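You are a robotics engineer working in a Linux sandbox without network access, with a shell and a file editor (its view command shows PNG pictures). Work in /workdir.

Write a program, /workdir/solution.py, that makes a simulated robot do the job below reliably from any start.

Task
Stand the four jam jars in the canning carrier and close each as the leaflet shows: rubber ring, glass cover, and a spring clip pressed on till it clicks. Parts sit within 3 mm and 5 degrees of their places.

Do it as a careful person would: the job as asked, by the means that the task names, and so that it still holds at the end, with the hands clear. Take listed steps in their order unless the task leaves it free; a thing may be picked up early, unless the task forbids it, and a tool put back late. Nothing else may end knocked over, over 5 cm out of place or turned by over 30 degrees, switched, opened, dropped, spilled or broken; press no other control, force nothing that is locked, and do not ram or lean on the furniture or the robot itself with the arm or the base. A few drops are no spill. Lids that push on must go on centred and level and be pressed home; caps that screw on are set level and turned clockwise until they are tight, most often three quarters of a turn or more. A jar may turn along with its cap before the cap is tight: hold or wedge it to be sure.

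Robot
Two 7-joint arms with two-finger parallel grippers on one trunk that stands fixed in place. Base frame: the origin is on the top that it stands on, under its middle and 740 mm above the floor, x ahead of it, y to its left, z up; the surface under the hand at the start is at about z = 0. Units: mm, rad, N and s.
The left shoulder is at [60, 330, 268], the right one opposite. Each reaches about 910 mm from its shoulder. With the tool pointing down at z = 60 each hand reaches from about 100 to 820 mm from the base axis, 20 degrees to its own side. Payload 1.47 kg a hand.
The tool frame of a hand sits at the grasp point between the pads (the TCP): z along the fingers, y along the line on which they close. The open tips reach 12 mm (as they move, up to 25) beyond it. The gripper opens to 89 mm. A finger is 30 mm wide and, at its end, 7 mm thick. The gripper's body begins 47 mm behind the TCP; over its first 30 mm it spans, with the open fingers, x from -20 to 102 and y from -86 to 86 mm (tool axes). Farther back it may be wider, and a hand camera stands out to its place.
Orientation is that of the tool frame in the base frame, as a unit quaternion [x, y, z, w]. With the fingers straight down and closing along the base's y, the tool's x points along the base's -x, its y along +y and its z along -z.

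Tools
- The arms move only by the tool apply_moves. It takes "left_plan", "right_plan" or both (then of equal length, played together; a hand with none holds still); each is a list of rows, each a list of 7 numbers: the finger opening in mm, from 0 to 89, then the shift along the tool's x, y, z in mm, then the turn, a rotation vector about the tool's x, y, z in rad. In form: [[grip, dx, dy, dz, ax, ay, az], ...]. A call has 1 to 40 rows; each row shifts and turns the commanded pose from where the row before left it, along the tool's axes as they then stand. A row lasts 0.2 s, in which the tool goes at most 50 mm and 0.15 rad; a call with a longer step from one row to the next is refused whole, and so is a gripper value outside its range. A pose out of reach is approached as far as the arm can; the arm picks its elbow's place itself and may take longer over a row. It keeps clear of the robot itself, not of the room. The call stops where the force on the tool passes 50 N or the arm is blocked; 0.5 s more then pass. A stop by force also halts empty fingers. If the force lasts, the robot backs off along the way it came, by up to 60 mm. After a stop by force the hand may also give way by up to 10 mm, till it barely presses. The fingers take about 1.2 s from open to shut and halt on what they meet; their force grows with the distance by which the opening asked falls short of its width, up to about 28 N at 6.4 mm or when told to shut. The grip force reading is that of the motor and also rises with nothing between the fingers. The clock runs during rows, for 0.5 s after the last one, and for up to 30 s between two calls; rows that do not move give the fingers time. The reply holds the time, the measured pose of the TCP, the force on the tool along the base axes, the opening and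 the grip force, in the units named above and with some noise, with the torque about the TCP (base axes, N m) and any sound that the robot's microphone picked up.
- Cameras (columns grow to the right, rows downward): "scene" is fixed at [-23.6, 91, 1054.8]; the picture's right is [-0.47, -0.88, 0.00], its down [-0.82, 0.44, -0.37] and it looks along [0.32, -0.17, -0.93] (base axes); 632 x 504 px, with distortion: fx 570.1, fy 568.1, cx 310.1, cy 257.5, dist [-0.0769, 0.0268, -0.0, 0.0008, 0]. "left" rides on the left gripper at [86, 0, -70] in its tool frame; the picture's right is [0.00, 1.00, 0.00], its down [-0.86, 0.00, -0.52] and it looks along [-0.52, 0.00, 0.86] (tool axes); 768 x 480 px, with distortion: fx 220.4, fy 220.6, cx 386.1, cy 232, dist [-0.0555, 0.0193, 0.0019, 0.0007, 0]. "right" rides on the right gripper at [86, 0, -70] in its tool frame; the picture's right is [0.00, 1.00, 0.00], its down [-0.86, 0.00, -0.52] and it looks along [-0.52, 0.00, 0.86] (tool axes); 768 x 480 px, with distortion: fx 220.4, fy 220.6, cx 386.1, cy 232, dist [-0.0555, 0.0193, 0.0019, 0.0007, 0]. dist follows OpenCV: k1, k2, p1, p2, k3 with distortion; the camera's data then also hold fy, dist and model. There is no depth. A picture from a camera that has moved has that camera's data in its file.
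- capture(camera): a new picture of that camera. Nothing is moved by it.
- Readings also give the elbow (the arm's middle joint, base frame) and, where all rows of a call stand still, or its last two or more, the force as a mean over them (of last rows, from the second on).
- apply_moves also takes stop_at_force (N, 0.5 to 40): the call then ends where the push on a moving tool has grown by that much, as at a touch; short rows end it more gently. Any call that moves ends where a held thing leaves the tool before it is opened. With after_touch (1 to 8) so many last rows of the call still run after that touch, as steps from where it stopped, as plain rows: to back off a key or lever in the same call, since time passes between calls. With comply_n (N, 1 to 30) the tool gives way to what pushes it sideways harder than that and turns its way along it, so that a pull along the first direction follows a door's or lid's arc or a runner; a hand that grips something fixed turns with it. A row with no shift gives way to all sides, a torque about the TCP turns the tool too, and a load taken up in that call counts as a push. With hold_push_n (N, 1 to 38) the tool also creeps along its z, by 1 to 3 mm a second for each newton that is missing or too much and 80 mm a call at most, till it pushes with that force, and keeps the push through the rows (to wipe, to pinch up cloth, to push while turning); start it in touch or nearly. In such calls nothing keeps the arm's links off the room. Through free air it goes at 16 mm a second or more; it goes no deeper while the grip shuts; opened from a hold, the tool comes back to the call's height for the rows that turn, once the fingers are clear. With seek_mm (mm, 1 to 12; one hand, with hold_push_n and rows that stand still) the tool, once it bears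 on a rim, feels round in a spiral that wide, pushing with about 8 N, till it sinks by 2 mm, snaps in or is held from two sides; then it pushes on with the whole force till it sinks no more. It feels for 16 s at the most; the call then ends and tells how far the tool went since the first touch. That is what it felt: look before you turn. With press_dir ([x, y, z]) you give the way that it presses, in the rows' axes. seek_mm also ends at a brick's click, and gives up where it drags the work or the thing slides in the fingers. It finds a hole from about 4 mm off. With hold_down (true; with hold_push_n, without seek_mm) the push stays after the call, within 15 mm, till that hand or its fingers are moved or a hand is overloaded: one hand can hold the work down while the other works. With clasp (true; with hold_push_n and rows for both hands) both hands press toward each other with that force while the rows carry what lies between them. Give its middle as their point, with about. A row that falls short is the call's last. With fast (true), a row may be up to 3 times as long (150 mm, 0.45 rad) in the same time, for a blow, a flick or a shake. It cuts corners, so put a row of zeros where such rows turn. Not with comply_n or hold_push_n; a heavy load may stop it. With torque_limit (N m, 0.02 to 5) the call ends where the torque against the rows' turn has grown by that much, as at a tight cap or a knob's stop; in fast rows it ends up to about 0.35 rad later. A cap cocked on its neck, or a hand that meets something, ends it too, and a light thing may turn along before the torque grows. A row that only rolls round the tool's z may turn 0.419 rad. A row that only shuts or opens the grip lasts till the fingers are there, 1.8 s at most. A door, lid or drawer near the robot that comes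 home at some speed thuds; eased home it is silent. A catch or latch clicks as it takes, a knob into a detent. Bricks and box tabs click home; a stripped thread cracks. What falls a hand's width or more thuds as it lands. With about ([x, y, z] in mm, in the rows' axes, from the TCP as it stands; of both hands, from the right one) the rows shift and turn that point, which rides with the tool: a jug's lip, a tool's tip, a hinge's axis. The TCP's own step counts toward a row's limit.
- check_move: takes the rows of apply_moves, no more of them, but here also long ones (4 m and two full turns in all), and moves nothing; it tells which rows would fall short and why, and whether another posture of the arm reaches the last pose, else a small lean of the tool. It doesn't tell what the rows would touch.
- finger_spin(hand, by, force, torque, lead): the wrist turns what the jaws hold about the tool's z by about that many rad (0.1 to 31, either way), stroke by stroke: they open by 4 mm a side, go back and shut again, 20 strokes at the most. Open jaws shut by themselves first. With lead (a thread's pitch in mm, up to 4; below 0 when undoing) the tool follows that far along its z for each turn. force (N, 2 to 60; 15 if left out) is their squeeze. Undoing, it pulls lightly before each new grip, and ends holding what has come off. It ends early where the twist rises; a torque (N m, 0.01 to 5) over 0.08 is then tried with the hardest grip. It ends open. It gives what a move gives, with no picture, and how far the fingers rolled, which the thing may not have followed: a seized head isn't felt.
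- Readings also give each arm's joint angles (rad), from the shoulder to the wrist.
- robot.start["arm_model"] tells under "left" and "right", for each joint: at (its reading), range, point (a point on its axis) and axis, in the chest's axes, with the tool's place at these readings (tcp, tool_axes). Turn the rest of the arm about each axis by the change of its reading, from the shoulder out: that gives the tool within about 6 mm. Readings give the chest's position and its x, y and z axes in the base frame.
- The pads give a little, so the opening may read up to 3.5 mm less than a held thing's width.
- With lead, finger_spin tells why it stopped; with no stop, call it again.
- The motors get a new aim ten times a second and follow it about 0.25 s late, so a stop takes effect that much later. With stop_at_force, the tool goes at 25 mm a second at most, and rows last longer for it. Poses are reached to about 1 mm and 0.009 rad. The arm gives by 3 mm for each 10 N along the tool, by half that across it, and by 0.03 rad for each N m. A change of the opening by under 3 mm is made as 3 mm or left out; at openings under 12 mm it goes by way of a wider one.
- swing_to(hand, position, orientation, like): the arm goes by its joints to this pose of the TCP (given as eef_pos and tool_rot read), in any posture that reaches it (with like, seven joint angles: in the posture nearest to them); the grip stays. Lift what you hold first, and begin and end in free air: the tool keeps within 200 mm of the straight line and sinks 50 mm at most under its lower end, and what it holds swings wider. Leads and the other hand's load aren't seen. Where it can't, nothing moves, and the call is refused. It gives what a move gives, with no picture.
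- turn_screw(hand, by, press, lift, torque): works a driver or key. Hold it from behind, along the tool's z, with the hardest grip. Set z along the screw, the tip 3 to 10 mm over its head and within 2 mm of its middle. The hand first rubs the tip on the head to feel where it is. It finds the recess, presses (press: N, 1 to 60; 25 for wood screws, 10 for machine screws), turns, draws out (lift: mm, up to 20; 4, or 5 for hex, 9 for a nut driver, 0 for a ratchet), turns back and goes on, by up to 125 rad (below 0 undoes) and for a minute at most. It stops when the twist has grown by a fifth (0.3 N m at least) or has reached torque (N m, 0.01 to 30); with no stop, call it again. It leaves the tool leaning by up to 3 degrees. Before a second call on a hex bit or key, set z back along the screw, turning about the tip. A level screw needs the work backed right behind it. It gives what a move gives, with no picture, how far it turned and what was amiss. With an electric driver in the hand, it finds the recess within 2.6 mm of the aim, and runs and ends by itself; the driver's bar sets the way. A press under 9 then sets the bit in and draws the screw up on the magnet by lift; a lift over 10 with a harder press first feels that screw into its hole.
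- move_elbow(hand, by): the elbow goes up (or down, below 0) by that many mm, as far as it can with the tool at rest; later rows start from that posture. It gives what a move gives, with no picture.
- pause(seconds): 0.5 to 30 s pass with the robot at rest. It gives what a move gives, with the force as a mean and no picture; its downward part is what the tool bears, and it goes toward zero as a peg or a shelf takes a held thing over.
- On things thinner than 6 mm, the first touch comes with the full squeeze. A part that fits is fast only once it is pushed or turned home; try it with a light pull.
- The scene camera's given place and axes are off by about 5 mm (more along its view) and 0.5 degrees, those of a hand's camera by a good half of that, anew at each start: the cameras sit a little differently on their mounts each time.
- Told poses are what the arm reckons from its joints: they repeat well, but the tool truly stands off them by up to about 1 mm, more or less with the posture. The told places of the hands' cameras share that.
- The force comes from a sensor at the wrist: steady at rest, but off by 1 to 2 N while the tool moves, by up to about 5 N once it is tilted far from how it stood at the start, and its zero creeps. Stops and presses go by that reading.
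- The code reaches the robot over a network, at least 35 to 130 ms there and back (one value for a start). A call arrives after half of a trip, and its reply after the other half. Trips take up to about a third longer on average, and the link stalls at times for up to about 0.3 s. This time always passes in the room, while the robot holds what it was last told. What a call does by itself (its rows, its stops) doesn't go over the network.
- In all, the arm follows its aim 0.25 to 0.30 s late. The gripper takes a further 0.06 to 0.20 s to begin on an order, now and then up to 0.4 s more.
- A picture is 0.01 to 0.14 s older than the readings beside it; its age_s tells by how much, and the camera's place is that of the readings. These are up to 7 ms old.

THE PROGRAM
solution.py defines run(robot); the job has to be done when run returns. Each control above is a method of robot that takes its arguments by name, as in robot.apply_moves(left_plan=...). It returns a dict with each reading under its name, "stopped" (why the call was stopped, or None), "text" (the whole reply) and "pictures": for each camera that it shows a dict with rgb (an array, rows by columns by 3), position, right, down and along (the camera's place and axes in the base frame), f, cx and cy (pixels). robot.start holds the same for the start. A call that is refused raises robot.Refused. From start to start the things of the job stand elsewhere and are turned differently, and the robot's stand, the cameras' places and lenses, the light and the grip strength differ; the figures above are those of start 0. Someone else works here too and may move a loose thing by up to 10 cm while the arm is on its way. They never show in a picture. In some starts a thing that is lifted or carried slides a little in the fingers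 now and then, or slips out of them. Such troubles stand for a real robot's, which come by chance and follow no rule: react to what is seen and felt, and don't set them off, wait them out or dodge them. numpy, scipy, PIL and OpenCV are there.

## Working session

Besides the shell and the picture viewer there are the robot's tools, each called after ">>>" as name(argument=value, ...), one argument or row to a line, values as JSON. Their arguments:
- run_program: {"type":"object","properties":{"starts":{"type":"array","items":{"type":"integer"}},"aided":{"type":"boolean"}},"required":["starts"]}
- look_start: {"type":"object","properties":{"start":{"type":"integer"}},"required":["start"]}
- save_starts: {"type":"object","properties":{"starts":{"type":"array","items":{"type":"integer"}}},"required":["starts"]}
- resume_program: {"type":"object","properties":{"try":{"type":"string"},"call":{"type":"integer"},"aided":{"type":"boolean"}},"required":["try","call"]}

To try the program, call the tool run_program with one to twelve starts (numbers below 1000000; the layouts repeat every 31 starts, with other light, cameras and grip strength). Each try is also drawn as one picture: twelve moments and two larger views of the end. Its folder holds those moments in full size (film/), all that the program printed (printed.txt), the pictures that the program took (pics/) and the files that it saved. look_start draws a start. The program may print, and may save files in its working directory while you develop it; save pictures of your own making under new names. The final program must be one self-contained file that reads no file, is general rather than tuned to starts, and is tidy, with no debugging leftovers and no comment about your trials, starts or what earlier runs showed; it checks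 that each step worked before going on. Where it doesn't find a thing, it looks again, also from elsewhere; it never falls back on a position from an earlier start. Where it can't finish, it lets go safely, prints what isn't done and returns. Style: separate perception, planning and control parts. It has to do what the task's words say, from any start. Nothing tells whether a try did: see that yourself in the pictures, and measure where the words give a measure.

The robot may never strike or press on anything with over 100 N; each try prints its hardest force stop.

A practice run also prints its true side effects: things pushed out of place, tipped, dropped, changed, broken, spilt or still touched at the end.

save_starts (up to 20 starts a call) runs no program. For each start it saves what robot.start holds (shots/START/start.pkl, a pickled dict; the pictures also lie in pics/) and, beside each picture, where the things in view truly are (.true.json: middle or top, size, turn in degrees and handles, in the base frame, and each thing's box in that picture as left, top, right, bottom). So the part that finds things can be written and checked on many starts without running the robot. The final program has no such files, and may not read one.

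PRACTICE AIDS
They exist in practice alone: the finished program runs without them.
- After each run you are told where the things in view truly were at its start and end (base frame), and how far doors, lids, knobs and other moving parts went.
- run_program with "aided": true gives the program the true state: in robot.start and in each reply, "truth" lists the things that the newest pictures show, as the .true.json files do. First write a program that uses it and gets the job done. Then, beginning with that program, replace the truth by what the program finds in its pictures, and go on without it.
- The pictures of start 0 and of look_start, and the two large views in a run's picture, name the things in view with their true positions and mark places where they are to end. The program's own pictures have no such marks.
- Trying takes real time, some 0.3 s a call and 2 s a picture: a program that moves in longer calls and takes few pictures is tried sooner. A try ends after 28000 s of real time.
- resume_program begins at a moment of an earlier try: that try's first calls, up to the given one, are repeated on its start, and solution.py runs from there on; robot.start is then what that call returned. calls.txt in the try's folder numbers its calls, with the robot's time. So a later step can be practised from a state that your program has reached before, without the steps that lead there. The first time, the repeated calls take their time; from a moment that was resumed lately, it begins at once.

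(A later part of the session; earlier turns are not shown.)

View /workdir/view/a.png

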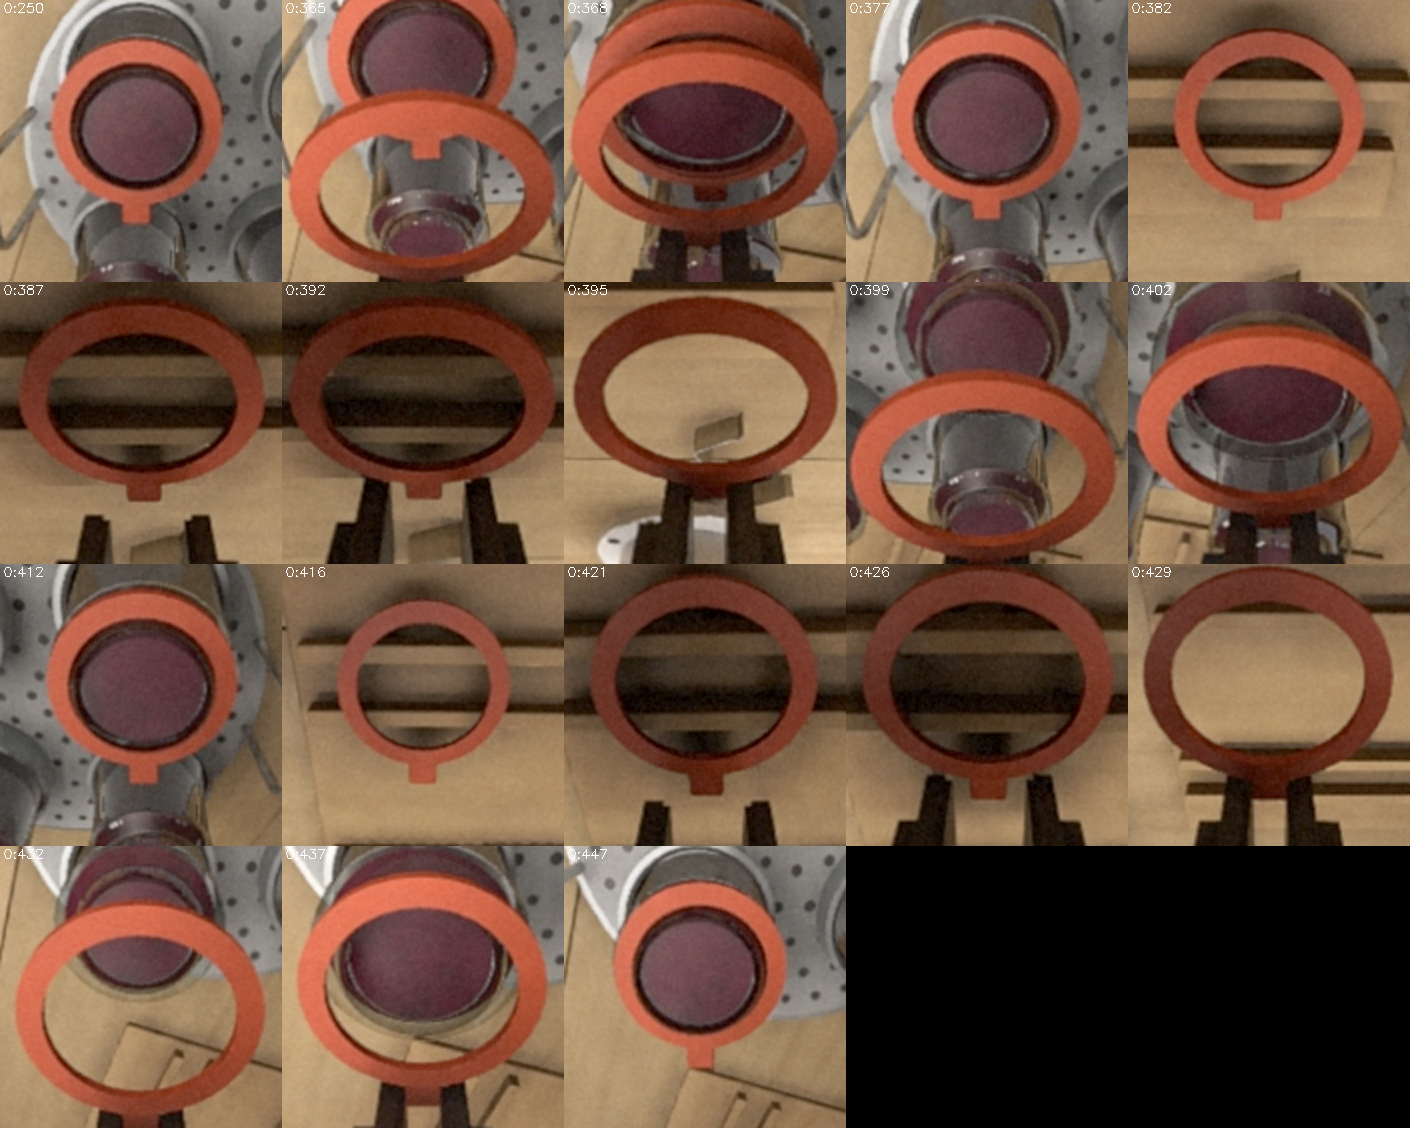

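```bash
cd /workdir && ls -la src dev && wc -l src/*.py && cat build.sh && cat src/a_geometry.py src/b_body.py src/c_parts.py
```

```text
dev:
total 128
drwxr-xr-x  2 agent agent 4096 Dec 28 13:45 .
drwxr-xr-x 10 agent agent 4096 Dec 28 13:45 ..
-rw-r--r--  1 agent agent 6255 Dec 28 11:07 base.py
-rw-r--r--  1 agent agent  446 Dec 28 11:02 cal0.pkl
-rw-r--r--  1 agent agent 2137 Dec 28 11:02 cal0.py
-rw-r--r--  1 agent agent 3027 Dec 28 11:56 collect.py
-rw-r--r--  1 agent agent  816 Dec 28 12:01 data.py
-rw-r--r--  1 agent agent 2275 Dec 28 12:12 env.py
-rw-r--r--  1 agent agent 1127 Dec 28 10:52 ex1.py
-rw-r--r--  1 agent agent 1441 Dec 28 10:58 ex2.py
-rw-r--r--  1 agent agent 1743 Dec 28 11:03 ex3.py
-rw-r--r--  1 agent agent  894 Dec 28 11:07 ex4.py
-rw-r--r--  1 agent agent  456 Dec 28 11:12 ex5.py
-rw-r--r--  1 agent agent 1116 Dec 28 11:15 ex6.py
-rw-r--r--  1 agent agent 2158 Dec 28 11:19 ex7.py
-rw-r--r--  1 agent agent  729 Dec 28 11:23 ex8.py
-rw-r--r--  1 agent agent  985 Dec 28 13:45 ex9.py
-rw-r--r--  1 agent agent 1362 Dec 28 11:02 geo0.py
-rw-r--r--  1 agent agent 2797 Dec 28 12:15 hooks.py
-rw-r--r--  1 agent agent  904 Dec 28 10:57 kin0.py
-rw-r--r--  1 agent agent 2322 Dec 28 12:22 live.py
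-rw-r--r--  1 agent agent  814 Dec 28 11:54 ov.py
-rw-r--r--  1 agent agent  750 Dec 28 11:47 ov2.py
-rw-r--r--  1 agent agent 1404 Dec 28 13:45 show.py
-rw-r--r--  1 agent agent 3753 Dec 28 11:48 simplan.py
-rw-r--r--  1 agent agent  857 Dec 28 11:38 spd.py
-rw-r--r--  1 agent agent  573 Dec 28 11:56 t1.py
-rw-r--r--  1 agent agent  770 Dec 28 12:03 t_cal.py
-rw-r--r--  1 agent agent 1173 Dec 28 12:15 t_det.py
-rw-r--r--  1 agent agent 1080 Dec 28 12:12 t_fit.py
-rw-r--r--  1 agent agent 2437 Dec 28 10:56 vw.py

src:
total 100
drwxr-xr-x  2 agent agent  4096 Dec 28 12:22 .
drwxr-xr-x 10 agent agent  4096 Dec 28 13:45 ..
-rw-r--r--  1 agent agent  3474 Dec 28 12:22 a_geometry.py
-rw-r--r--  1 agent agent  6185 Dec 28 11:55 b_body.py
-rw-r--r--  1 agent agent  5401 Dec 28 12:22 c_parts.py
-rw-r--r--  1 agent agent  8442 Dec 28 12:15 d1_views.py
-rw-r--r--  1 agent agent  4774 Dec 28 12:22 d2_detect.py
-rw-r--r--  1 agent agent  5727 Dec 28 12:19 d3_outline.py
-rw-r--r--  1 agent agent  3815 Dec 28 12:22 d4_room.py
-rw-r--r--  1 agent agent  3007 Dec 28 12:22 d5_things.py
-rw-r--r--  1 agent agent 15967 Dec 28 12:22 e_planning.py
-rw-r--r--  1 agent agent  6224 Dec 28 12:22 f_control.py
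-rw-r--r--  1 agent agent 10194 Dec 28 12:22 g_job.py
  113 src/a_geometry.py
  110 src/b_body.py
  104 src/c_parts.py
  180 src/d1_views.py
   97 src/d2_detect.py
  120 src/d3_outline.py
   76 src/d4_room.py
   61 src/d5_things.py
  304 src/e_planning.py
  144 src/f_control.py
  234 src/g_job.py
 1543 total
#!/bin/bash
# usage: build.sh [extra dev files]  -> solution.py
cd /workdir; cat src/[a-z]*_*.py "$@" > solution.py; python3 -m pyflakes solution.py 2>/dev/null | grep -v hooks | head; python3 -m py_compile solution.py
"""Stand four jam jars in the canning carrier and close each with ring, cover and clip.

The file has five parts: geometry, the robot's body, perception, planning and control.
Lengths are in mm; angles are in degrees, except for those of the joints.
"""
import copy
import heapq
import itertools
from dataclasses import dataclass, replace

import cv2
import numpy as np
from scipy import ndimage
from scipy.optimize import least_squares
from scipy.spatial import ConvexHull, cKDTree
from scipy.spatial.transform import Rotation

# ======================================================================================
# Geometry: poses are 4 x 4 matrices; a part's frame lies in the middle of its underside
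# ======================================================================================

inv = np.linalg.inv


def shift(x=0.0, y=0.0, z=0.0):
    pose = np.eye(4)
    pose[:3, 3] = x, y, z
    return pose


def _turn(degrees, i, j):
    c, s = np.cos(np.radians(degrees)), np.sin(np.radians(degrees))
    pose = np.eye(4)
    pose[i, i], pose[i, j], pose[j, i], pose[j, j] = c, -s, s, c
    return pose


def roll(degrees):
    return _turn(degrees, 1, 2)


def pitch(degrees):
    return _turn(degrees, 2, 0)


def spin(degrees):
    return _turn(degrees, 0, 1)


def rigid(position, rotation):
    pose = shift(*position)
    pose[:3, :3] = rotation.as_matrix()
    return pose


def carry(pose, points):
    """Points given in the frame of a pose, or of each of several, in the outer frame."""
    return np.asarray(points, float) @ np.swapaxes(pose[..., :3, :3], -1, -2) + pose[..., None, :3, 3]


def heading(pose):
    return np.degrees(np.arctan2(pose[1, 0], pose[0, 0]))


def lean(pose):
    return np.degrees(np.arccos(np.clip(pose[..., 2, 2], -1, 1)))


def wrap(degrees, period=360):
    return (degrees + period / 2) % period - period / 2


def apart(a, b):
    """Distance between two poses as seen from above."""
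    return float(np.hypot(*(a[:2, 3] - b[:2, 3])))


def circle(radius, z, count=72):
    angles = np.linspace(0, 2 * np.pi, count, endpoint=False)
    return np.c_[radius * np.cos(angles), radius * np.sin(angles), np.full(count, z)]


def along(corners, spacing=1.5):
    """Points spread along a line through the corners, and the line's direction at each."""
    corners = np.array(corners, float)
    points, directions = [], []
    for a, b in zip(corners, corners[1:]):
        count = max(1, round(np.linalg.norm(b - a) / spacing))
        points += [a + (b - a) * (index + 0.5) / count for index in range(count)]
        directions += [(b - a) / np.linalg.norm(b - a)] * count
    return np.array(points), np.array(directions)


def balls_at(centres, radius):
    return np.c_[centres, np.full(len(centres), radius)]


def placed_balls(poses, balls):
    balls = np.asarray(balls, float)
    centres = carry(poses, balls[:, :3])
    return np.concatenate([centres, np.broadcast_to(balls[:, 3:], centres.shape[:-1] + (1,))], -1)


def ball_gaps(balls, others):
    """For each set of balls, its least distance from the other balls."""
    a, b = balls.astype(np.float32), np.swapaxes(others, -1, -2).astype(np.float32)
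    squares = ((a[..., :3] ** 2).sum(-1, keepdims=True) + (b[..., :3, :] ** 2).sum(-2, keepdims=True)
               - 2 * a[..., :3] @ b[..., :3, :])
    return (np.sqrt(np.maximum(squares, 0)) - a[..., 3:] - b[..., 3:, :]).min((1, 2))


DOWNWARD = roll(180)  # fingers straight down, camera on the side of +x


# ======================================================================================
# The robot's body: kinematics and shape
# ======================================================================================

HANDS = ("left", "right")
FINGER_HALF_WIDTH = 15
WRIST_BEHIND = 247
# The camera pole between the arms, as balls (x, y, z, radius): clamp, plate and rod.
POLE = np.array([(x, y, 22, 22) for x, y, _ in circle(29, 0, 10)] + [(0, 0, 55, 40), (-85, 0, 95, 35)]
                + [(x, y, 89, 14) for x in range(-58, 63, 20) for y in (-12, 12)]
                + [(-5 - 0.22 * min(z - 100, 650), 0, z, 26) for z in range(110, 1000, 30)], float)


def other(hand):
    return HANDS[1 - HANDS.index(hand)]


def tip_reach(opening):
    """How far the fingertips stand beyond the TCP; they swing forward as they shut."""
    return np.sqrt(55 ** 2 - (opening / 2 - 8.9) ** 2) - 29.8


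def hand_balls(opening):
    """Balls (x, y, z, radius) in the tool's frame that fill fingers, gripper and camera."""
    finger = [(12, 3.5, 3.5, 3.5), (11, 4.5, 11, 4.5), (10, 5.5, 21, 5.5), (8, 8, 34, 8),
              (3, 16, 48, 13), (0, 25, 62, 16), (0, 27, 78, 17)]
    balls = [(x, side * (opening / 2 + out), tip_reach(opening) - back, radius)
             for side in (-1, 1) for half, out, back, radius in finger for x in sorted({-half, 0, half})]
    body = [(0, -25, -78, 30), (0, 25, -78, 30), (0, -18, -115, 38), (0, 18, -115, 38), (0, 0, -160, 44),
            (0, 0, -200, 48), (0, 0, -245, 52)]
    camera = [(94, -10, -74, 15), (94, 10, -74, 15), (77, -10, -84, 15), (77, 10, -84, 15), (55, 0, -105, 20)]
    return np.array(balls + body + camera)


class Chain:
    """Kinematics of one arm; every method works on many postures at once."""

    def __init__(self, start, hand):
        model, chest = start["arm_model"][hand], np.array(start["chest position"])
        self.rest, self.limits = np.array(model["at"]), np.array(model["range"])
        self.points = np.array(model["point"]) + chest
        self.axes = np.array(model["axis"]) / np.linalg.norm(model["axis"], axis=1)[:, None]
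        self.tool = rigid(model["tcp"] + chest, Rotation.from_matrix(np.transpose(model["tool_axes"])))
        self.shoulder = self.points[0]
        self.sense = np.sign(self.axes[0, 2])

    def forward(self, postures):
        """The tool's poses, and a point on each joint's axis and the axis itself."""
        pose = np.tile(np.eye(4), (len(postures), 1, 1))
        points, axes = [], []
        for joint, (point, axis) in enumerate(zip(self.points, self.axes)):
            points.append(pose[:, :3, :3] @ point + pose[:, :3, 3])
            axes.append(pose[:, :3, :3] @ axis)
            step = np.tile(np.eye(4), (len(postures), 1, 1))
            step[:, :3, :3] = Rotation.from_rotvec(np.outer(postures[:, joint] - self.rest[joint], axis)).as_matrix()
            step[:, :3, 3] = point - step[:, :3, :3] @ point
            pose = pose @ step
        return pose @ self.tool, np.stack(points, 1), np.stack(axes, 1)

    def seeds(self, poses):
        """Elbow-up postures that point at the poses."""
        wrist = poses[:, :2, 3] - WRIST_BEHIND * poses[:, :2, 2] - self.shoulder[:2]
        postures = np.tile([0, 0.2, 0, 2.0, 0, np.pi - 2.2, 0], (len(poses), 1))
        postures[:, 0] = self.sense * np.arctan2(wrist[:, 1], wrist[:, 0])
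        rest = np.swapaxes(self.forward(postures)[0], 1, 2) @ poses
        postures[:, 6] = self.sense * np.arctan2(rest[:, 1, 0] - rest[:, 0, 1], rest[:, 0, 0] + rest[:, 1, 1])
        return postures

    def solve(self, poses, seeds=None):
        """Postures near the seeds that reach the poses, and which of them do so well inside the limits."""
        postures = self.seeds(poses) if seeds is None else seeds.copy()
        mobility = np.array([1, 1, 0.1, 1, 0.6, 1, 1])
        searching = np.arange(len(poses))
        for _ in range(40):
            tool, points, axes = self.forward(postures[searching])
            goal = poses[searching]
            twist = Rotation.from_matrix(goal[:, :3, :3] @ np.swapaxes(tool[:, :3, :3], 1, 2)).as_rotvec()
            error = np.c_[goal[:, :3, 3] - tool[:, :3, 3], 200 * twist]
            jacobian = np.concatenate([np.cross(axes, tool[:, None, :3, 3] - points), 200 * axes], 2)
            weighted = jacobian * mobility[:, None]
            damped = np.swapaxes(jacobian, 1, 2) @ weighted + 25 * np.eye(6)
            step = (weighted @ np.linalg.solve(damped, error[..., None]))[..., 0]
            postures[searching] += step * 0.4 / np.maximum(np.abs(step).max(1, keepdims=True), 0.4)
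            postures[:, 3] = np.clip(postures[:, 3], 0.65, self.limits[3, 1] - 0.07)
            searching = searching[np.abs(error).max(1) > 0.2]
            if not len(searching):
                break
        postures = (postures + np.pi) % (2 * np.pi) - np.pi
        good = ((postures > self.limits[:, 0] + 0.06) & (postures < self.limits[:, 1] - 0.06)).all(1)
        good[searching] = False
        return postures, good

    def link_balls(self, points, axes):
        """Balls that fill the upper arm and the forearm, whose motors sit to one side of the joints."""
        shoulder, bend, elbow, wrist = (points[:, joint] for joint in (0, 2, 3, 4))
        aside = axes * self.sense
        upper, fore = bend - shoulder, wrist - elbow
        centres = ([shoulder + t * upper + out * aside[:, 1] for t, out in ((0, 72), (0.3, 76), (0.45, 15), (0.65, 0))]
                   + [(shoulder + 0.7 * upper + elbow) / 2, elbow, elbow - 58 * aside[:, 3]]
                   + [wrist - back * aside[:, 4] for back in (0, 60, 120, 180)]
                   + [elbow + 0.25 * fore - 55 * aside[:, 3], wrist - 220 * aside[:, 4] - 15 * aside[:, 3]]
                   + [wrist - back * aside[:, 4] - 45 * aside[:, 5] for back in (0, 70)])
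        return np.concatenate([np.stack(centres, 1), np.full((len(points), len(centres), 1), 57)], 2)

    def column_balls(self):
        """Balls that fill the column under the shoulder."""
        x, y, top = self.shoulder
        return np.array([[x, y, z, 54] for z in np.arange(20, top - 40, 20)] + [[x, y, 0, 66], [x, y, top, 62]])


# ======================================================================================
# The parts: sizes, and the ways to hold them
# ======================================================================================

@dataclass(eq=False)
class Kind:
    name: str
    posts: list  # upright cylinders (x, y, radius, top) that fill the part
    turns: tuple  # spins that leave it looking the same
    bulk: np.ndarray = None  # balls (x, y, z, radius) that wrap it while it is carried
    seat: float = 0  # height of its frame when it is in its place
    clear: float = 0  # how far over its place it is still clear of what it goes into or on to
    hover: float = 0  # how far over it, or over its place, the hand stops to look

    @property
    def top(self):
        return max(post[3] for post in self.posts)


@dataclass(eq=False)
class Thing:
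    kind: Kind
    pose: np.ndarray
    cost: float = 0.0  # for a place that a part may be put: the effort left from there
    stack: list = None  # for a place in the carrier: the parts that are there so far

    @property
    def middle(self):
        return carry(self.pose, [(-18 * (self.kind is LYING_CLIP), 0, 0)])[0, :2]


@dataclass(eq=False)
class Grip:
    hold: np.ndarray  # the tool in the part's frame
    width: float
    opening: float
    cost: float

    @property
    def floor(self):
        """The height of the fingers' lowest corner in the part's frame."""
        corners = [(side * FINGER_HALF_WIDTH, 0, tip_reach(self.width)) for side in (-1, 1)]
        return carry(self.hold, corners)[:, 2].min()


POCKETS = [(42, 42), (-42, 42), (-42, -42), (42, -42)]  # the carrier's handles lie on its x axis
POCKET_RIM = 28
RACK_TOP = 15
ANY_TURN = tuple(range(0, 360, 15))
CLIP_HALF = [(30.5, 0), (27.8, 3.5), (29.2, 6), (29.2, 26.3), (11, 26.3), (8.5, 35.5), (0, 36.5)]
CLIP_PROFILE = np.array([(0, y, z) for y, z in CLIP_HALF] + [(0, -y, z) for y, z in CLIP_HALF[-2::-1]])
CLIP_LAID = shift(z=7) @ pitch(-90)  # the clip's frame in that of a lying clip, whose hump points to -x

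CARRIER = Kind("carrier", [(0, 0, 98, 5)] + [(x, y, 32, POCKET_RIM) for x, y in POCKETS]
               + [(x, y, 7, 65) for x in (-99, 99) for y in range(-20, 21, 8)], (0, 180))
RACK = Kind("rack", [(x, y, 4, RACK_TOP) for x in (-11, 11) for y in range(-42, 43, 7)]
            + [(x, y, 16, 5) for x in (-30, 0, 30) for y in (-30, 0, 30)], (0,))  # as much as lies under one ring
JAR = Kind("jar", [(0, 0, 27, 68), (0, 0, 20.5, 75)], ANY_TURN, seat=5, clear=30, hover=105,
           bulk=np.vstack([balls_at(circle(18, 6, 8), 9), balls_at([(0, 0, 25), (0, 0, 42), (0, 0, 58)], 27)]))
RING = Kind("ring", [(0, 0, 27.3, 3), (-31, 0, 5, 3)], (0,), seat=73, clear=15, hover=55,
            bulk=balls_at(circle(24.3, 1.5, 30), 3.5))  # its tab points to -x
COVER = Kind("cover", [(0, 0, 27.5, 12)], ANY_TURN, seat=76, clear=12, hover=60,
             bulk=np.vstack([balls_at(circle(21, 6, 12), 8), [(0, 0, 10, 15)]]))
CLIP = Kind("clip", [(0, y, 8, 37 if abs(y) < 10 else 28) for y in (-23, -14, -4, 4, 14, 23)], (0, 180),
            seat=63, clear=31, hover=75, bulk=balls_at(along(CLIP_PROFILE, 9)[0], 7))  # on its legs, at +y and -y
LYING_CLIP = Kind("clip", [(x, y, 5, 14) for x, y, _ in carry(CLIP_LAID, along(CLIP_PROFILE, 9)[0])], (0,),
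                  hover=65, bulk=placed_balls(CLIP_LAID, CLIP.bulk))
STEPS = (JAR, RING, COVER, CLIP)


def make_grip(point, tilt, width, opening, depth=None, floor=None, across=0.0, yaw=0.0, cost=0.0):
    """Pads on both sides of a point, either a given depth past it or down to a given height.

    With a tilt above zero the hand leans away from its camera.
    """
    if depth is None:
        angle = np.radians(tilt)
        depth = (point[2] - floor - FINGER_HALF_WIDTH * abs(np.sin(angle)) - across * np.sin(angle)) / np.cos(angle)
    hold = shift(*point) @ spin(yaw) @ DOWNWARD @ pitch(tilt) @ shift(-across, 0, depth - tip_reach(width))
    return Grip(hold, width, opening, cost)


def low_grip(point, tilt, width, opening, floor, **more):
    """A grip on a flat part, which a leaning finger meets with its lower corner."""
    return make_grip(point, tilt, width, opening, floor=floor, across=np.clip(-tilt / 3, -9, 9), **more)


TILTS = (0, 15, -15, 30, -30, 45)
GRIPS = {
    JAR: [make_grip((0, 0, 66), tilt, 54, 78, depth=24, cost=abs(tilt) / 8) for tilt in TILTS],
    RING: [make_grip((-28.2, 0, 3), tilt, 10, 20, floor=floor, across=FINGER_HALF_WIDTH, cost=cost)
           for tilt, floor, cost in ((-8, -3.5, 0), (0, -3, 1), (-20, -3.5, 3), (10, -7.5, 4), (-32, -3.5, 6), (-8, 0, 7), (-20, 0, 9))],
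    COVER: [low_grip((0, 0, 10), tilt, 55, 72, 2.5, cost=abs(tilt) / 6) for tilt in TILTS],
    CLIP: [make_grip((0, 0, 32), 0, 21.6, 32, floor=27.3)],
    LYING_CLIP: sorted([low_grip((-15, 0, 10), tilt, 61, 76, 2, yaw=yaw, cost=abs(tilt) / 10)
                        for tilt in TILTS for yaw in (0, 180)]
                       + [low_grip((-31.7, 0, 10), tilt, 10.5, 26, 2, yaw=yaw, cost=2 + abs(tilt) / 10)
                          for tilt in TILTS for yaw in (90, 270)], key=lambda grip: grip.cost),
}
# Taken by its legs with the hand leaning over its hump, a lying clip can be turned on to its feet.
RAISING_GRIPS = [make_grip((-21, 0, 1.5), tilt, 61, 76, depth=0, across=-FINGER_HALF_WIDTH, cost=cost)
                 for tilt, cost in ((55, 0), (62, 1))]
```

```bash
cd /workdir && cat src/f_control.py src/g_job.py
```

```text
# ======================================================================================
# Control
# ======================================================================================

class Trouble(Exception):
    """A step did not go as planned; it may be tried again after a fresh look."""


class Arm:
    """The motions and readings of one arm."""

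    def __init__(self, robot, hand, planner):
        self.robot, self.hand, self.planner = robot, hand, planner
        self.reading = robot.start
        self.opening = min(self.width, 88.0)
        self.kind = self.hold = None  # what the hand holds, and how
        self.camera = HandCamera(robot.start["pictures"][hand], self.pose)

    def _read(self, name):
        return np.array(self.reading[f"{self.hand}_{name}"], float)

    @property
    def pose(self):
        return rigid(self._read("eef_pos"), Rotation.from_quat(self._read("tool_rot")))

    @property
    def posture(self):
        return self._read("joint angles")

    @property
    def width(self):
        return float(self._read("grip_width"))

    @property
    def force(self):
        return self._read("contact_force")

    def _play(self, rows, **options):
        """Plays the rows and tells whether they were stopped."""
        for first in range(0, len(rows), 40):
            self.reading = self.robot.apply_moves(**{f"{self.hand}_plan": rows[first:first + 40]}, **options)
            if self.reading["stopped"]:
                return True
        return False

    def glide(self, goal, step=25.0, touch=None):
        """Goes straight to the goal, or until the push grows by touch; tells whether it was stopped."""
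        way = inv(self.pose) @ goal
        turn = Rotation.from_matrix(way[:3, :3]).as_rotvec()
        count = int(max(np.linalg.norm(way[:3, 3]) / step, np.linalg.norm(turn) / 0.1)) + 1
        rows = [[self.opening, *Rotation.from_rotvec(-turn * row / count).apply(way[:3, 3] / count).tolist(),
                 *(turn / count).tolist()] for row in range(count)]
        return self._play(rows, **({"stop_at_force": touch} if touch else {}))

    def reach(self, goal, tolerance=0.5):
        """Goes to a goal in free air and takes out what is left of the error."""
        for _ in range(3):
            if self.glide(goal):
                raise Trouble("the hand met something on its way")
            miss = np.linalg.norm(self.pose[:3, 3] - goal[:3, 3])
            if miss < tolerance:
                return
        if miss > 3:
            self.planner.bar(self.hand, goal)
            raise Trouble("the arm fell short of its goal")

    def descend(self, goal):
        """Feels its way down to a goal that should be in free air."""
        for _ in range(3):
            before = self.force
            if not self.glide(goal, step=5, touch=4):
                return self.reach(goal)
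            if np.linalg.norm(self.force - before) > 2:
                break
        raise Trouble("the hand met something on its way down")

    def settle(self, goal, touch):
        """Goes down until it touches; gives how far over the goal that was."""
        for _ in range(3):
            before = self.force[2]
            if not self.glide(shift(z=-4) @ goal, step=2, touch=touch) or self.force[2] - before > 0.4 * touch:
                break
        return self.pose[2, 3] - goal[2, 3]

    def press(self):
        """Pushes on, bit by bit, until a click is heard; then eases off and tells whether there was one."""
        rest, pushed, clicked = self.force[2], 0.0, False
        while not clicked and pushed < 36 and self.force[2] - rest < 44:
            pushed += 1.5
            self._play([[self.opening, 0, 0, 1.5, 0, 0, 0]])
            clicked = any(sound in str(self.reading.get("heard")) for sound in ("snap", "click"))
        while pushed > 0 and self.force[2] - rest > 2:
            back = max(1.5, (self.force[2] - rest) / 2.5)
            pushed -= back
            self._play([[self.opening, 0, 0, -back, 0, 0, 0]])
        return clicked

    def rise(self, height):
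        self.glide(shift(z=height) @ self.pose, step=15)

    def fingers(self, opening):
        self.opening = float(opening)
        self._play([[self.opening, 0, 0, 0, 0, 0, 0]] * 2)

    def travel(self, pose, posture):
        """Swings to a pose along a free way."""
        chain = self.planner.chains[self.hand]
        upright = self.hold[2, :3] if self.kind is JAR else None
        balls = loaded_hand(self.width, self.kind, self.hold)
        route = self.planner.route(self.hand, self.posture, posture, balls, upright)
        if route is None:
            self.planner.bar(self.hand, pose)
            raise Trouble("there is no free way for the arm")
        stations = np.vstack([np.linspace(a, b, int(np.abs(b - a)[:4].max() / 1.1) + 2)[1:]
                              for a, b in zip(route, route[1:])])
        for tool, station in zip([*chain.forward(stations)[0][:-1], pose], stations):
            try:
                self.reading = self.robot.swing_to(
                    hand=self.hand, position=tool[:3, 3].tolist(), like=station.tolist(),
                    orientation=Rotation.from_matrix(tool[:3, :3]).as_quat().tolist())
            except self.robot.Refused as refusal:
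                self.planner.bar(self.hand, pose)
                raise Trouble(f"the arm refused a swing ({refusal})") from refusal
            if self.reading["stopped"]:
                self.planner.bar(self.hand, pose)
                raise Trouble("the arm was stopped in a swing")
        self.fingers(self.opening)  # a moment for the arm to come to rest

    def look_from(self, poses):
        """The view from one of the poses, or None if the hand can get to none of them."""
        viewpoint = self.planner.viewpoint(self.hand, poses, self.width)
        if viewpoint is None:
            return None
        try:
            self.travel(*viewpoint)
        except Trouble:
            return None
        return self.look()

    def look(self):
        picture = self.robot.capture(camera=self.hand)["pictures"][self.hand]
        return View(picture, self.camera, self.planner.robot_balls(self.hand, self.posture, self.pose, self.width))



# ======================================================================================
# The job
# ======================================================================================

# Where the left hand goes to look over the bench (x, y, z, turn); the right hand mirrors it.
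OVERVIEW = [(380, 90, 330, 175), (380, 290, 330, -150), (380, 290, 330, -90),
            (340, 300, 330, -35), (410, 190, 330, 15), (360, 60, 330, 30)]
CLOSER_LOOKS = [(220, 120, 220, -20), (330, 30, 220, -60), (520, 60, 220, 140), (600, 200, 220, -170),
                (520, 330, 220, -120), (430, 560, 220, -100), (260, 620, 220, -50), (260, 620, 220, 20)]
BENCH = (-110, -920), (920, 920)
PATIENCE = 14


class Moved(Trouble):
    """A thing was found a little way from where it was thought to be."""


class Job:
    def __init__(self, robot):
        self.world = World()
        self.planner = Planner(robot.start, self.world)
        self.arms = {hand: Arm(robot, hand, self.planner) for hand in HANDS}
        self.phantoms = []

    def arm(self, hand):
        """Gets the other arm out of the way, so that this one can work."""
        if self.planner.working != hand:
            self.park(other(hand))
            self.planner.working = hand
        return self.arms[hand]

    def park(self, hand):
        self.arms[hand].travel(*self.planner.parking[hand])
        self.planner.rest(hand, self.arms[hand].posture)

    # ---- getting to know the bench

    def survey(self, stations):
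        views = []
        for hand in sorted(HANDS, key=lambda hand: hand != self.planner.working):
            arm, side = self.arm(hand), 1 if hand == "left" else -1
            arm.fingers(88)
            for x, y, z, turn in stations:
                poses = [shift(x + more, side * y, z) @ spin(side * turn) @ DOWNWARD for more in (0, 50, -50)]
                views.append(arm.look_from(np.array(poses)))
        return [view for view in views if view]

    def find_carrier(self, views):
        found = Chart(views, *BENCH).find(CARRIER_MARK, 1)
        return found[0][0] if found else None

    def calibrate(self, hand):
        arm, views = self.arm(hand), []
        for height, turns in ((160, (100, 0, -100)), (130, (-50, 50, 150))):
            spot = self.world.carrier.pose[:2, 3]
            views += filter(None, (arm.look_from(self.planner.vantages(hand, spot, height, turn)) for turn in turns))
            pose = calibrate(views, self.world.carrier.pose) if len(views) > 2 else None
            if pose is not None:
                self.world.carrier.pose = pose
                return
        raise Trouble(f"the {hand} camera could not make out the carrier")

    def get_bearings(self):
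        views = self.survey(OVERVIEW)
        learn_bench_colour(views)
        self.world.room = find_backdrop(views) or self.world.room
        pose = self.find_carrier(views)
        if pose is None:
            views += self.survey(CLOSER_LOOKS)
            pose = self.find_carrier(views)
        if pose is None:
            raise Trouble("the carrier was not found")
        self.world.carrier = Thing(CARRIER, pose)
        for hand in (self.planner.working, other(self.planner.working)):
            self.calibrate(hand)
        self.world.room = find_backdrop(views) or self.world.room
        self.take_stock(views)

    def take_stock(self, views):
        """Finds all loose parts anew, with a closer search if any is missing."""
        if not self.find_loose_parts(views):
            self.find_loose_parts(views + self.survey(CLOSER_LOOKS))

    def find_loose_parts(self, views):
        """Tells whether all parts are accounted for."""
        world, chart = self.world, Chart(views, *BENCH)
        world.loose = [part for part in world.loose if part.stack is not None]

        def is_plausible(part):
            return self.planner.is_free(part) and all(np.linalg.norm(part.middle - spot) > 15 for spot in self.phantoms)

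        for kind in STEPS:
            wanted = world.missing(kind) - sum(part.kind.name == kind.name for part in world.loose)
            world.loose += find_parts(chart, kind.name, is_plausible, wanted)
            if kind is RING and not world.rack:
                world.rack = [Thing(RACK, ring.pose @ shift(z=-RACK_TOP)) for ring in world.loose if ring.pose[2, 3] > 0]
        world.on_bench += [thing.middle for thing in world.things()]
        note("stock", self)
        return len(world.loose) == sum(map(world.missing, STEPS))

    # ---- one move

    def sight(self, arm, part, expected):
        """Measures a part that the hand is going for."""
        pose = measure([arm.look()], part.kind, expected)
        if pose is None:
            raise Trouble(f"a {part.kind.name} is not where it was seen")
        part.pose = pose
        if apart(pose, expected) > 5:
            raise Moved()
        return pose

    def pick(self, arm, visit, grip):
        part, pose = visit.target, visit.pose
        arm.fingers(grip.opening)
        arm.travel(visit.hover, visit.posture)
        for height in (part.kind.top - grip.floor + 6, 0):
            pose = self.sight(arm, part, pose)
            arm.descend(shift(z=height) @ pose @ grip.hold)
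        pose = self.sight(arm, part, pose)
        arm.fingers(max(0, grip.width - 12))
        if abs(arm.width - grip.width) > 3.5:
            arm.fingers(grip.opening)
            raise Trouble(f"the fingers missed a {part.kind.name}")
        hold = inv(pose) @ arm.pose
        arm.kind, arm.hold = part.kind, hold @ shift(y=inv(hold)[1, 3] - inv(grip.hold)[1, 3])
        self.world.loose.remove(part)
        arm.rise(part.kind.hover)
        self.check_hold(arm, grip)

    def check_hold(self, arm, grip):
        """Makes sure that the part is still held, and notes how; gives the view past it."""
        if arm.width < grip.width - 5:
            name, arm.kind, arm.hold = arm.kind.name, None, None
            raise Trouble(f"a {name} slipped out of the fingers")
        view = arm.look()
        pose = measure_in_hand(view, arm.kind, arm.pose @ inv(arm.hold))
        if pose is not None:
            arm.hold = inv(pose) @ arm.pose
        return view.past(placed_balls(arm.pose @ inv(arm.hold), arm.kind.bulk))

    def sight_seat(self, views, place):
        """Measures what the part is to go on, and gives the part's place as seen from here."""
        support = place.stack[-1] if place.stack else self.world.carrier
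        pose = measure(views, support.kind, support.pose, reach=6, turn=2)
        if pose is None:
            raise Trouble(f"the {support.kind.name} is not where it was seen")
        support.pose = pose
        return self.world.seat(place.stack, place.kind).pose

    def put(self, arm, visit, grip):
        place, kind, pose, views = visit.target, visit.target.kind, visit.pose, []
        turn = inv(place.pose) @ pose
        raised = np.eye(4) if arm.kind is kind else inv(CLIP_LAID)
        arm.travel(visit.hover, visit.posture)
        for _ in range(2):
            views.append(self.check_hold(arm, grip))
            if place.stack is not None:
                pose = self.sight_seat(views, place) @ turn
            arm.descend(shift(z=8 if place.stack is None else kind.clear) @ pose @ raised @ arm.hold)
        goal = pose @ raised @ arm.hold
        if place.stack is not None and kind is CLIP:
            arm.settle(goal, 3)
            if not arm.press():
                raise Trouble("a clip did not click")
        elif arm.settle(goal, 2 if kind is not JAR else 3.5) > (3 if kind is not RING else 6):
            raise Trouble(f"a {kind.name} did not go down into its place")
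        arm.fingers(grip.opening)
        arm.kind = arm.hold = None
        part = Thing(kind, pose)
        (self.world.loose if place.stack is None else place.stack).append(part)
        arm.rise(kind.hover)
        if place.stack is not None:
            self.inspect(arm, part, place.stack)

    def inspect(self, arm, part, stack):
        """Looks whether a part sits as it should."""
        pose = measure([arm.look()], part.kind, part.pose, reach=6, turn=10)
        if pose is None:
            stack.remove(part)
            raise Trouble(f"a {part.kind.name} is not in its place")
        note("placed", part.kind, part.pose, pose)
        part.pose = pose

    def recover(self):
        """Gets the hand clear and empty after a trouble."""
        arm = self.arms[self.planner.working]
        arm.rise(max(0, min(60, 190 - arm.pose[2, 3])))
        if arm.kind:
            grip = Grip(arm.hold, arm.width, min(arm.width + 14, 88), 0)
            spots = [Thing(arm.kind, shift(*spot) @ spin(turn)) for spot in self.planner.free_spots(6) for turn in range(0, 360, 60)]
            visit = cheapest(self.planner.visits(arm.hand, spots, grip, arm.hold))
            self.put(arm, visit, grip)

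    def fill(self, kind):
        """Puts a part of this kind in each of the four places."""
        while self.world.missing(kind):
            parts = [part for part in self.world.loose if part.kind.name == kind.name]
            try:
                move = self.planner.next_move(parts, self.world.open_seats(kind))
                note("move", self, move)
                if move is None:
                    raise Trouble(f"no {kind.name} can be brought to its place")
                arm = self.arm(move.hand)
                self.pick(arm, move.pick, move.grip)
                self.put(arm, move.place, move.grip)
            except Moved:
                self.recover()
            except Trouble as trouble:
                note("trouble", self, trouble)
                self.troubles += 1
                if self.troubles > PATIENCE:
                    raise
                self.recover()
                self.take_stock(self.survey(OVERVIEW))

    def run(self):
        self.troubles = 0
        self.get_bearings()
        for kind in STEPS:
            if kind is RING:
                self.planner.choose_tab_turn()
            self.fill(kind)
        self.park(self.planner.working)


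def run(robot):
    job = Job(robot)
    try:
        job.run()
    except Trouble as trouble:
        print(f"Not done: {trouble}")
```

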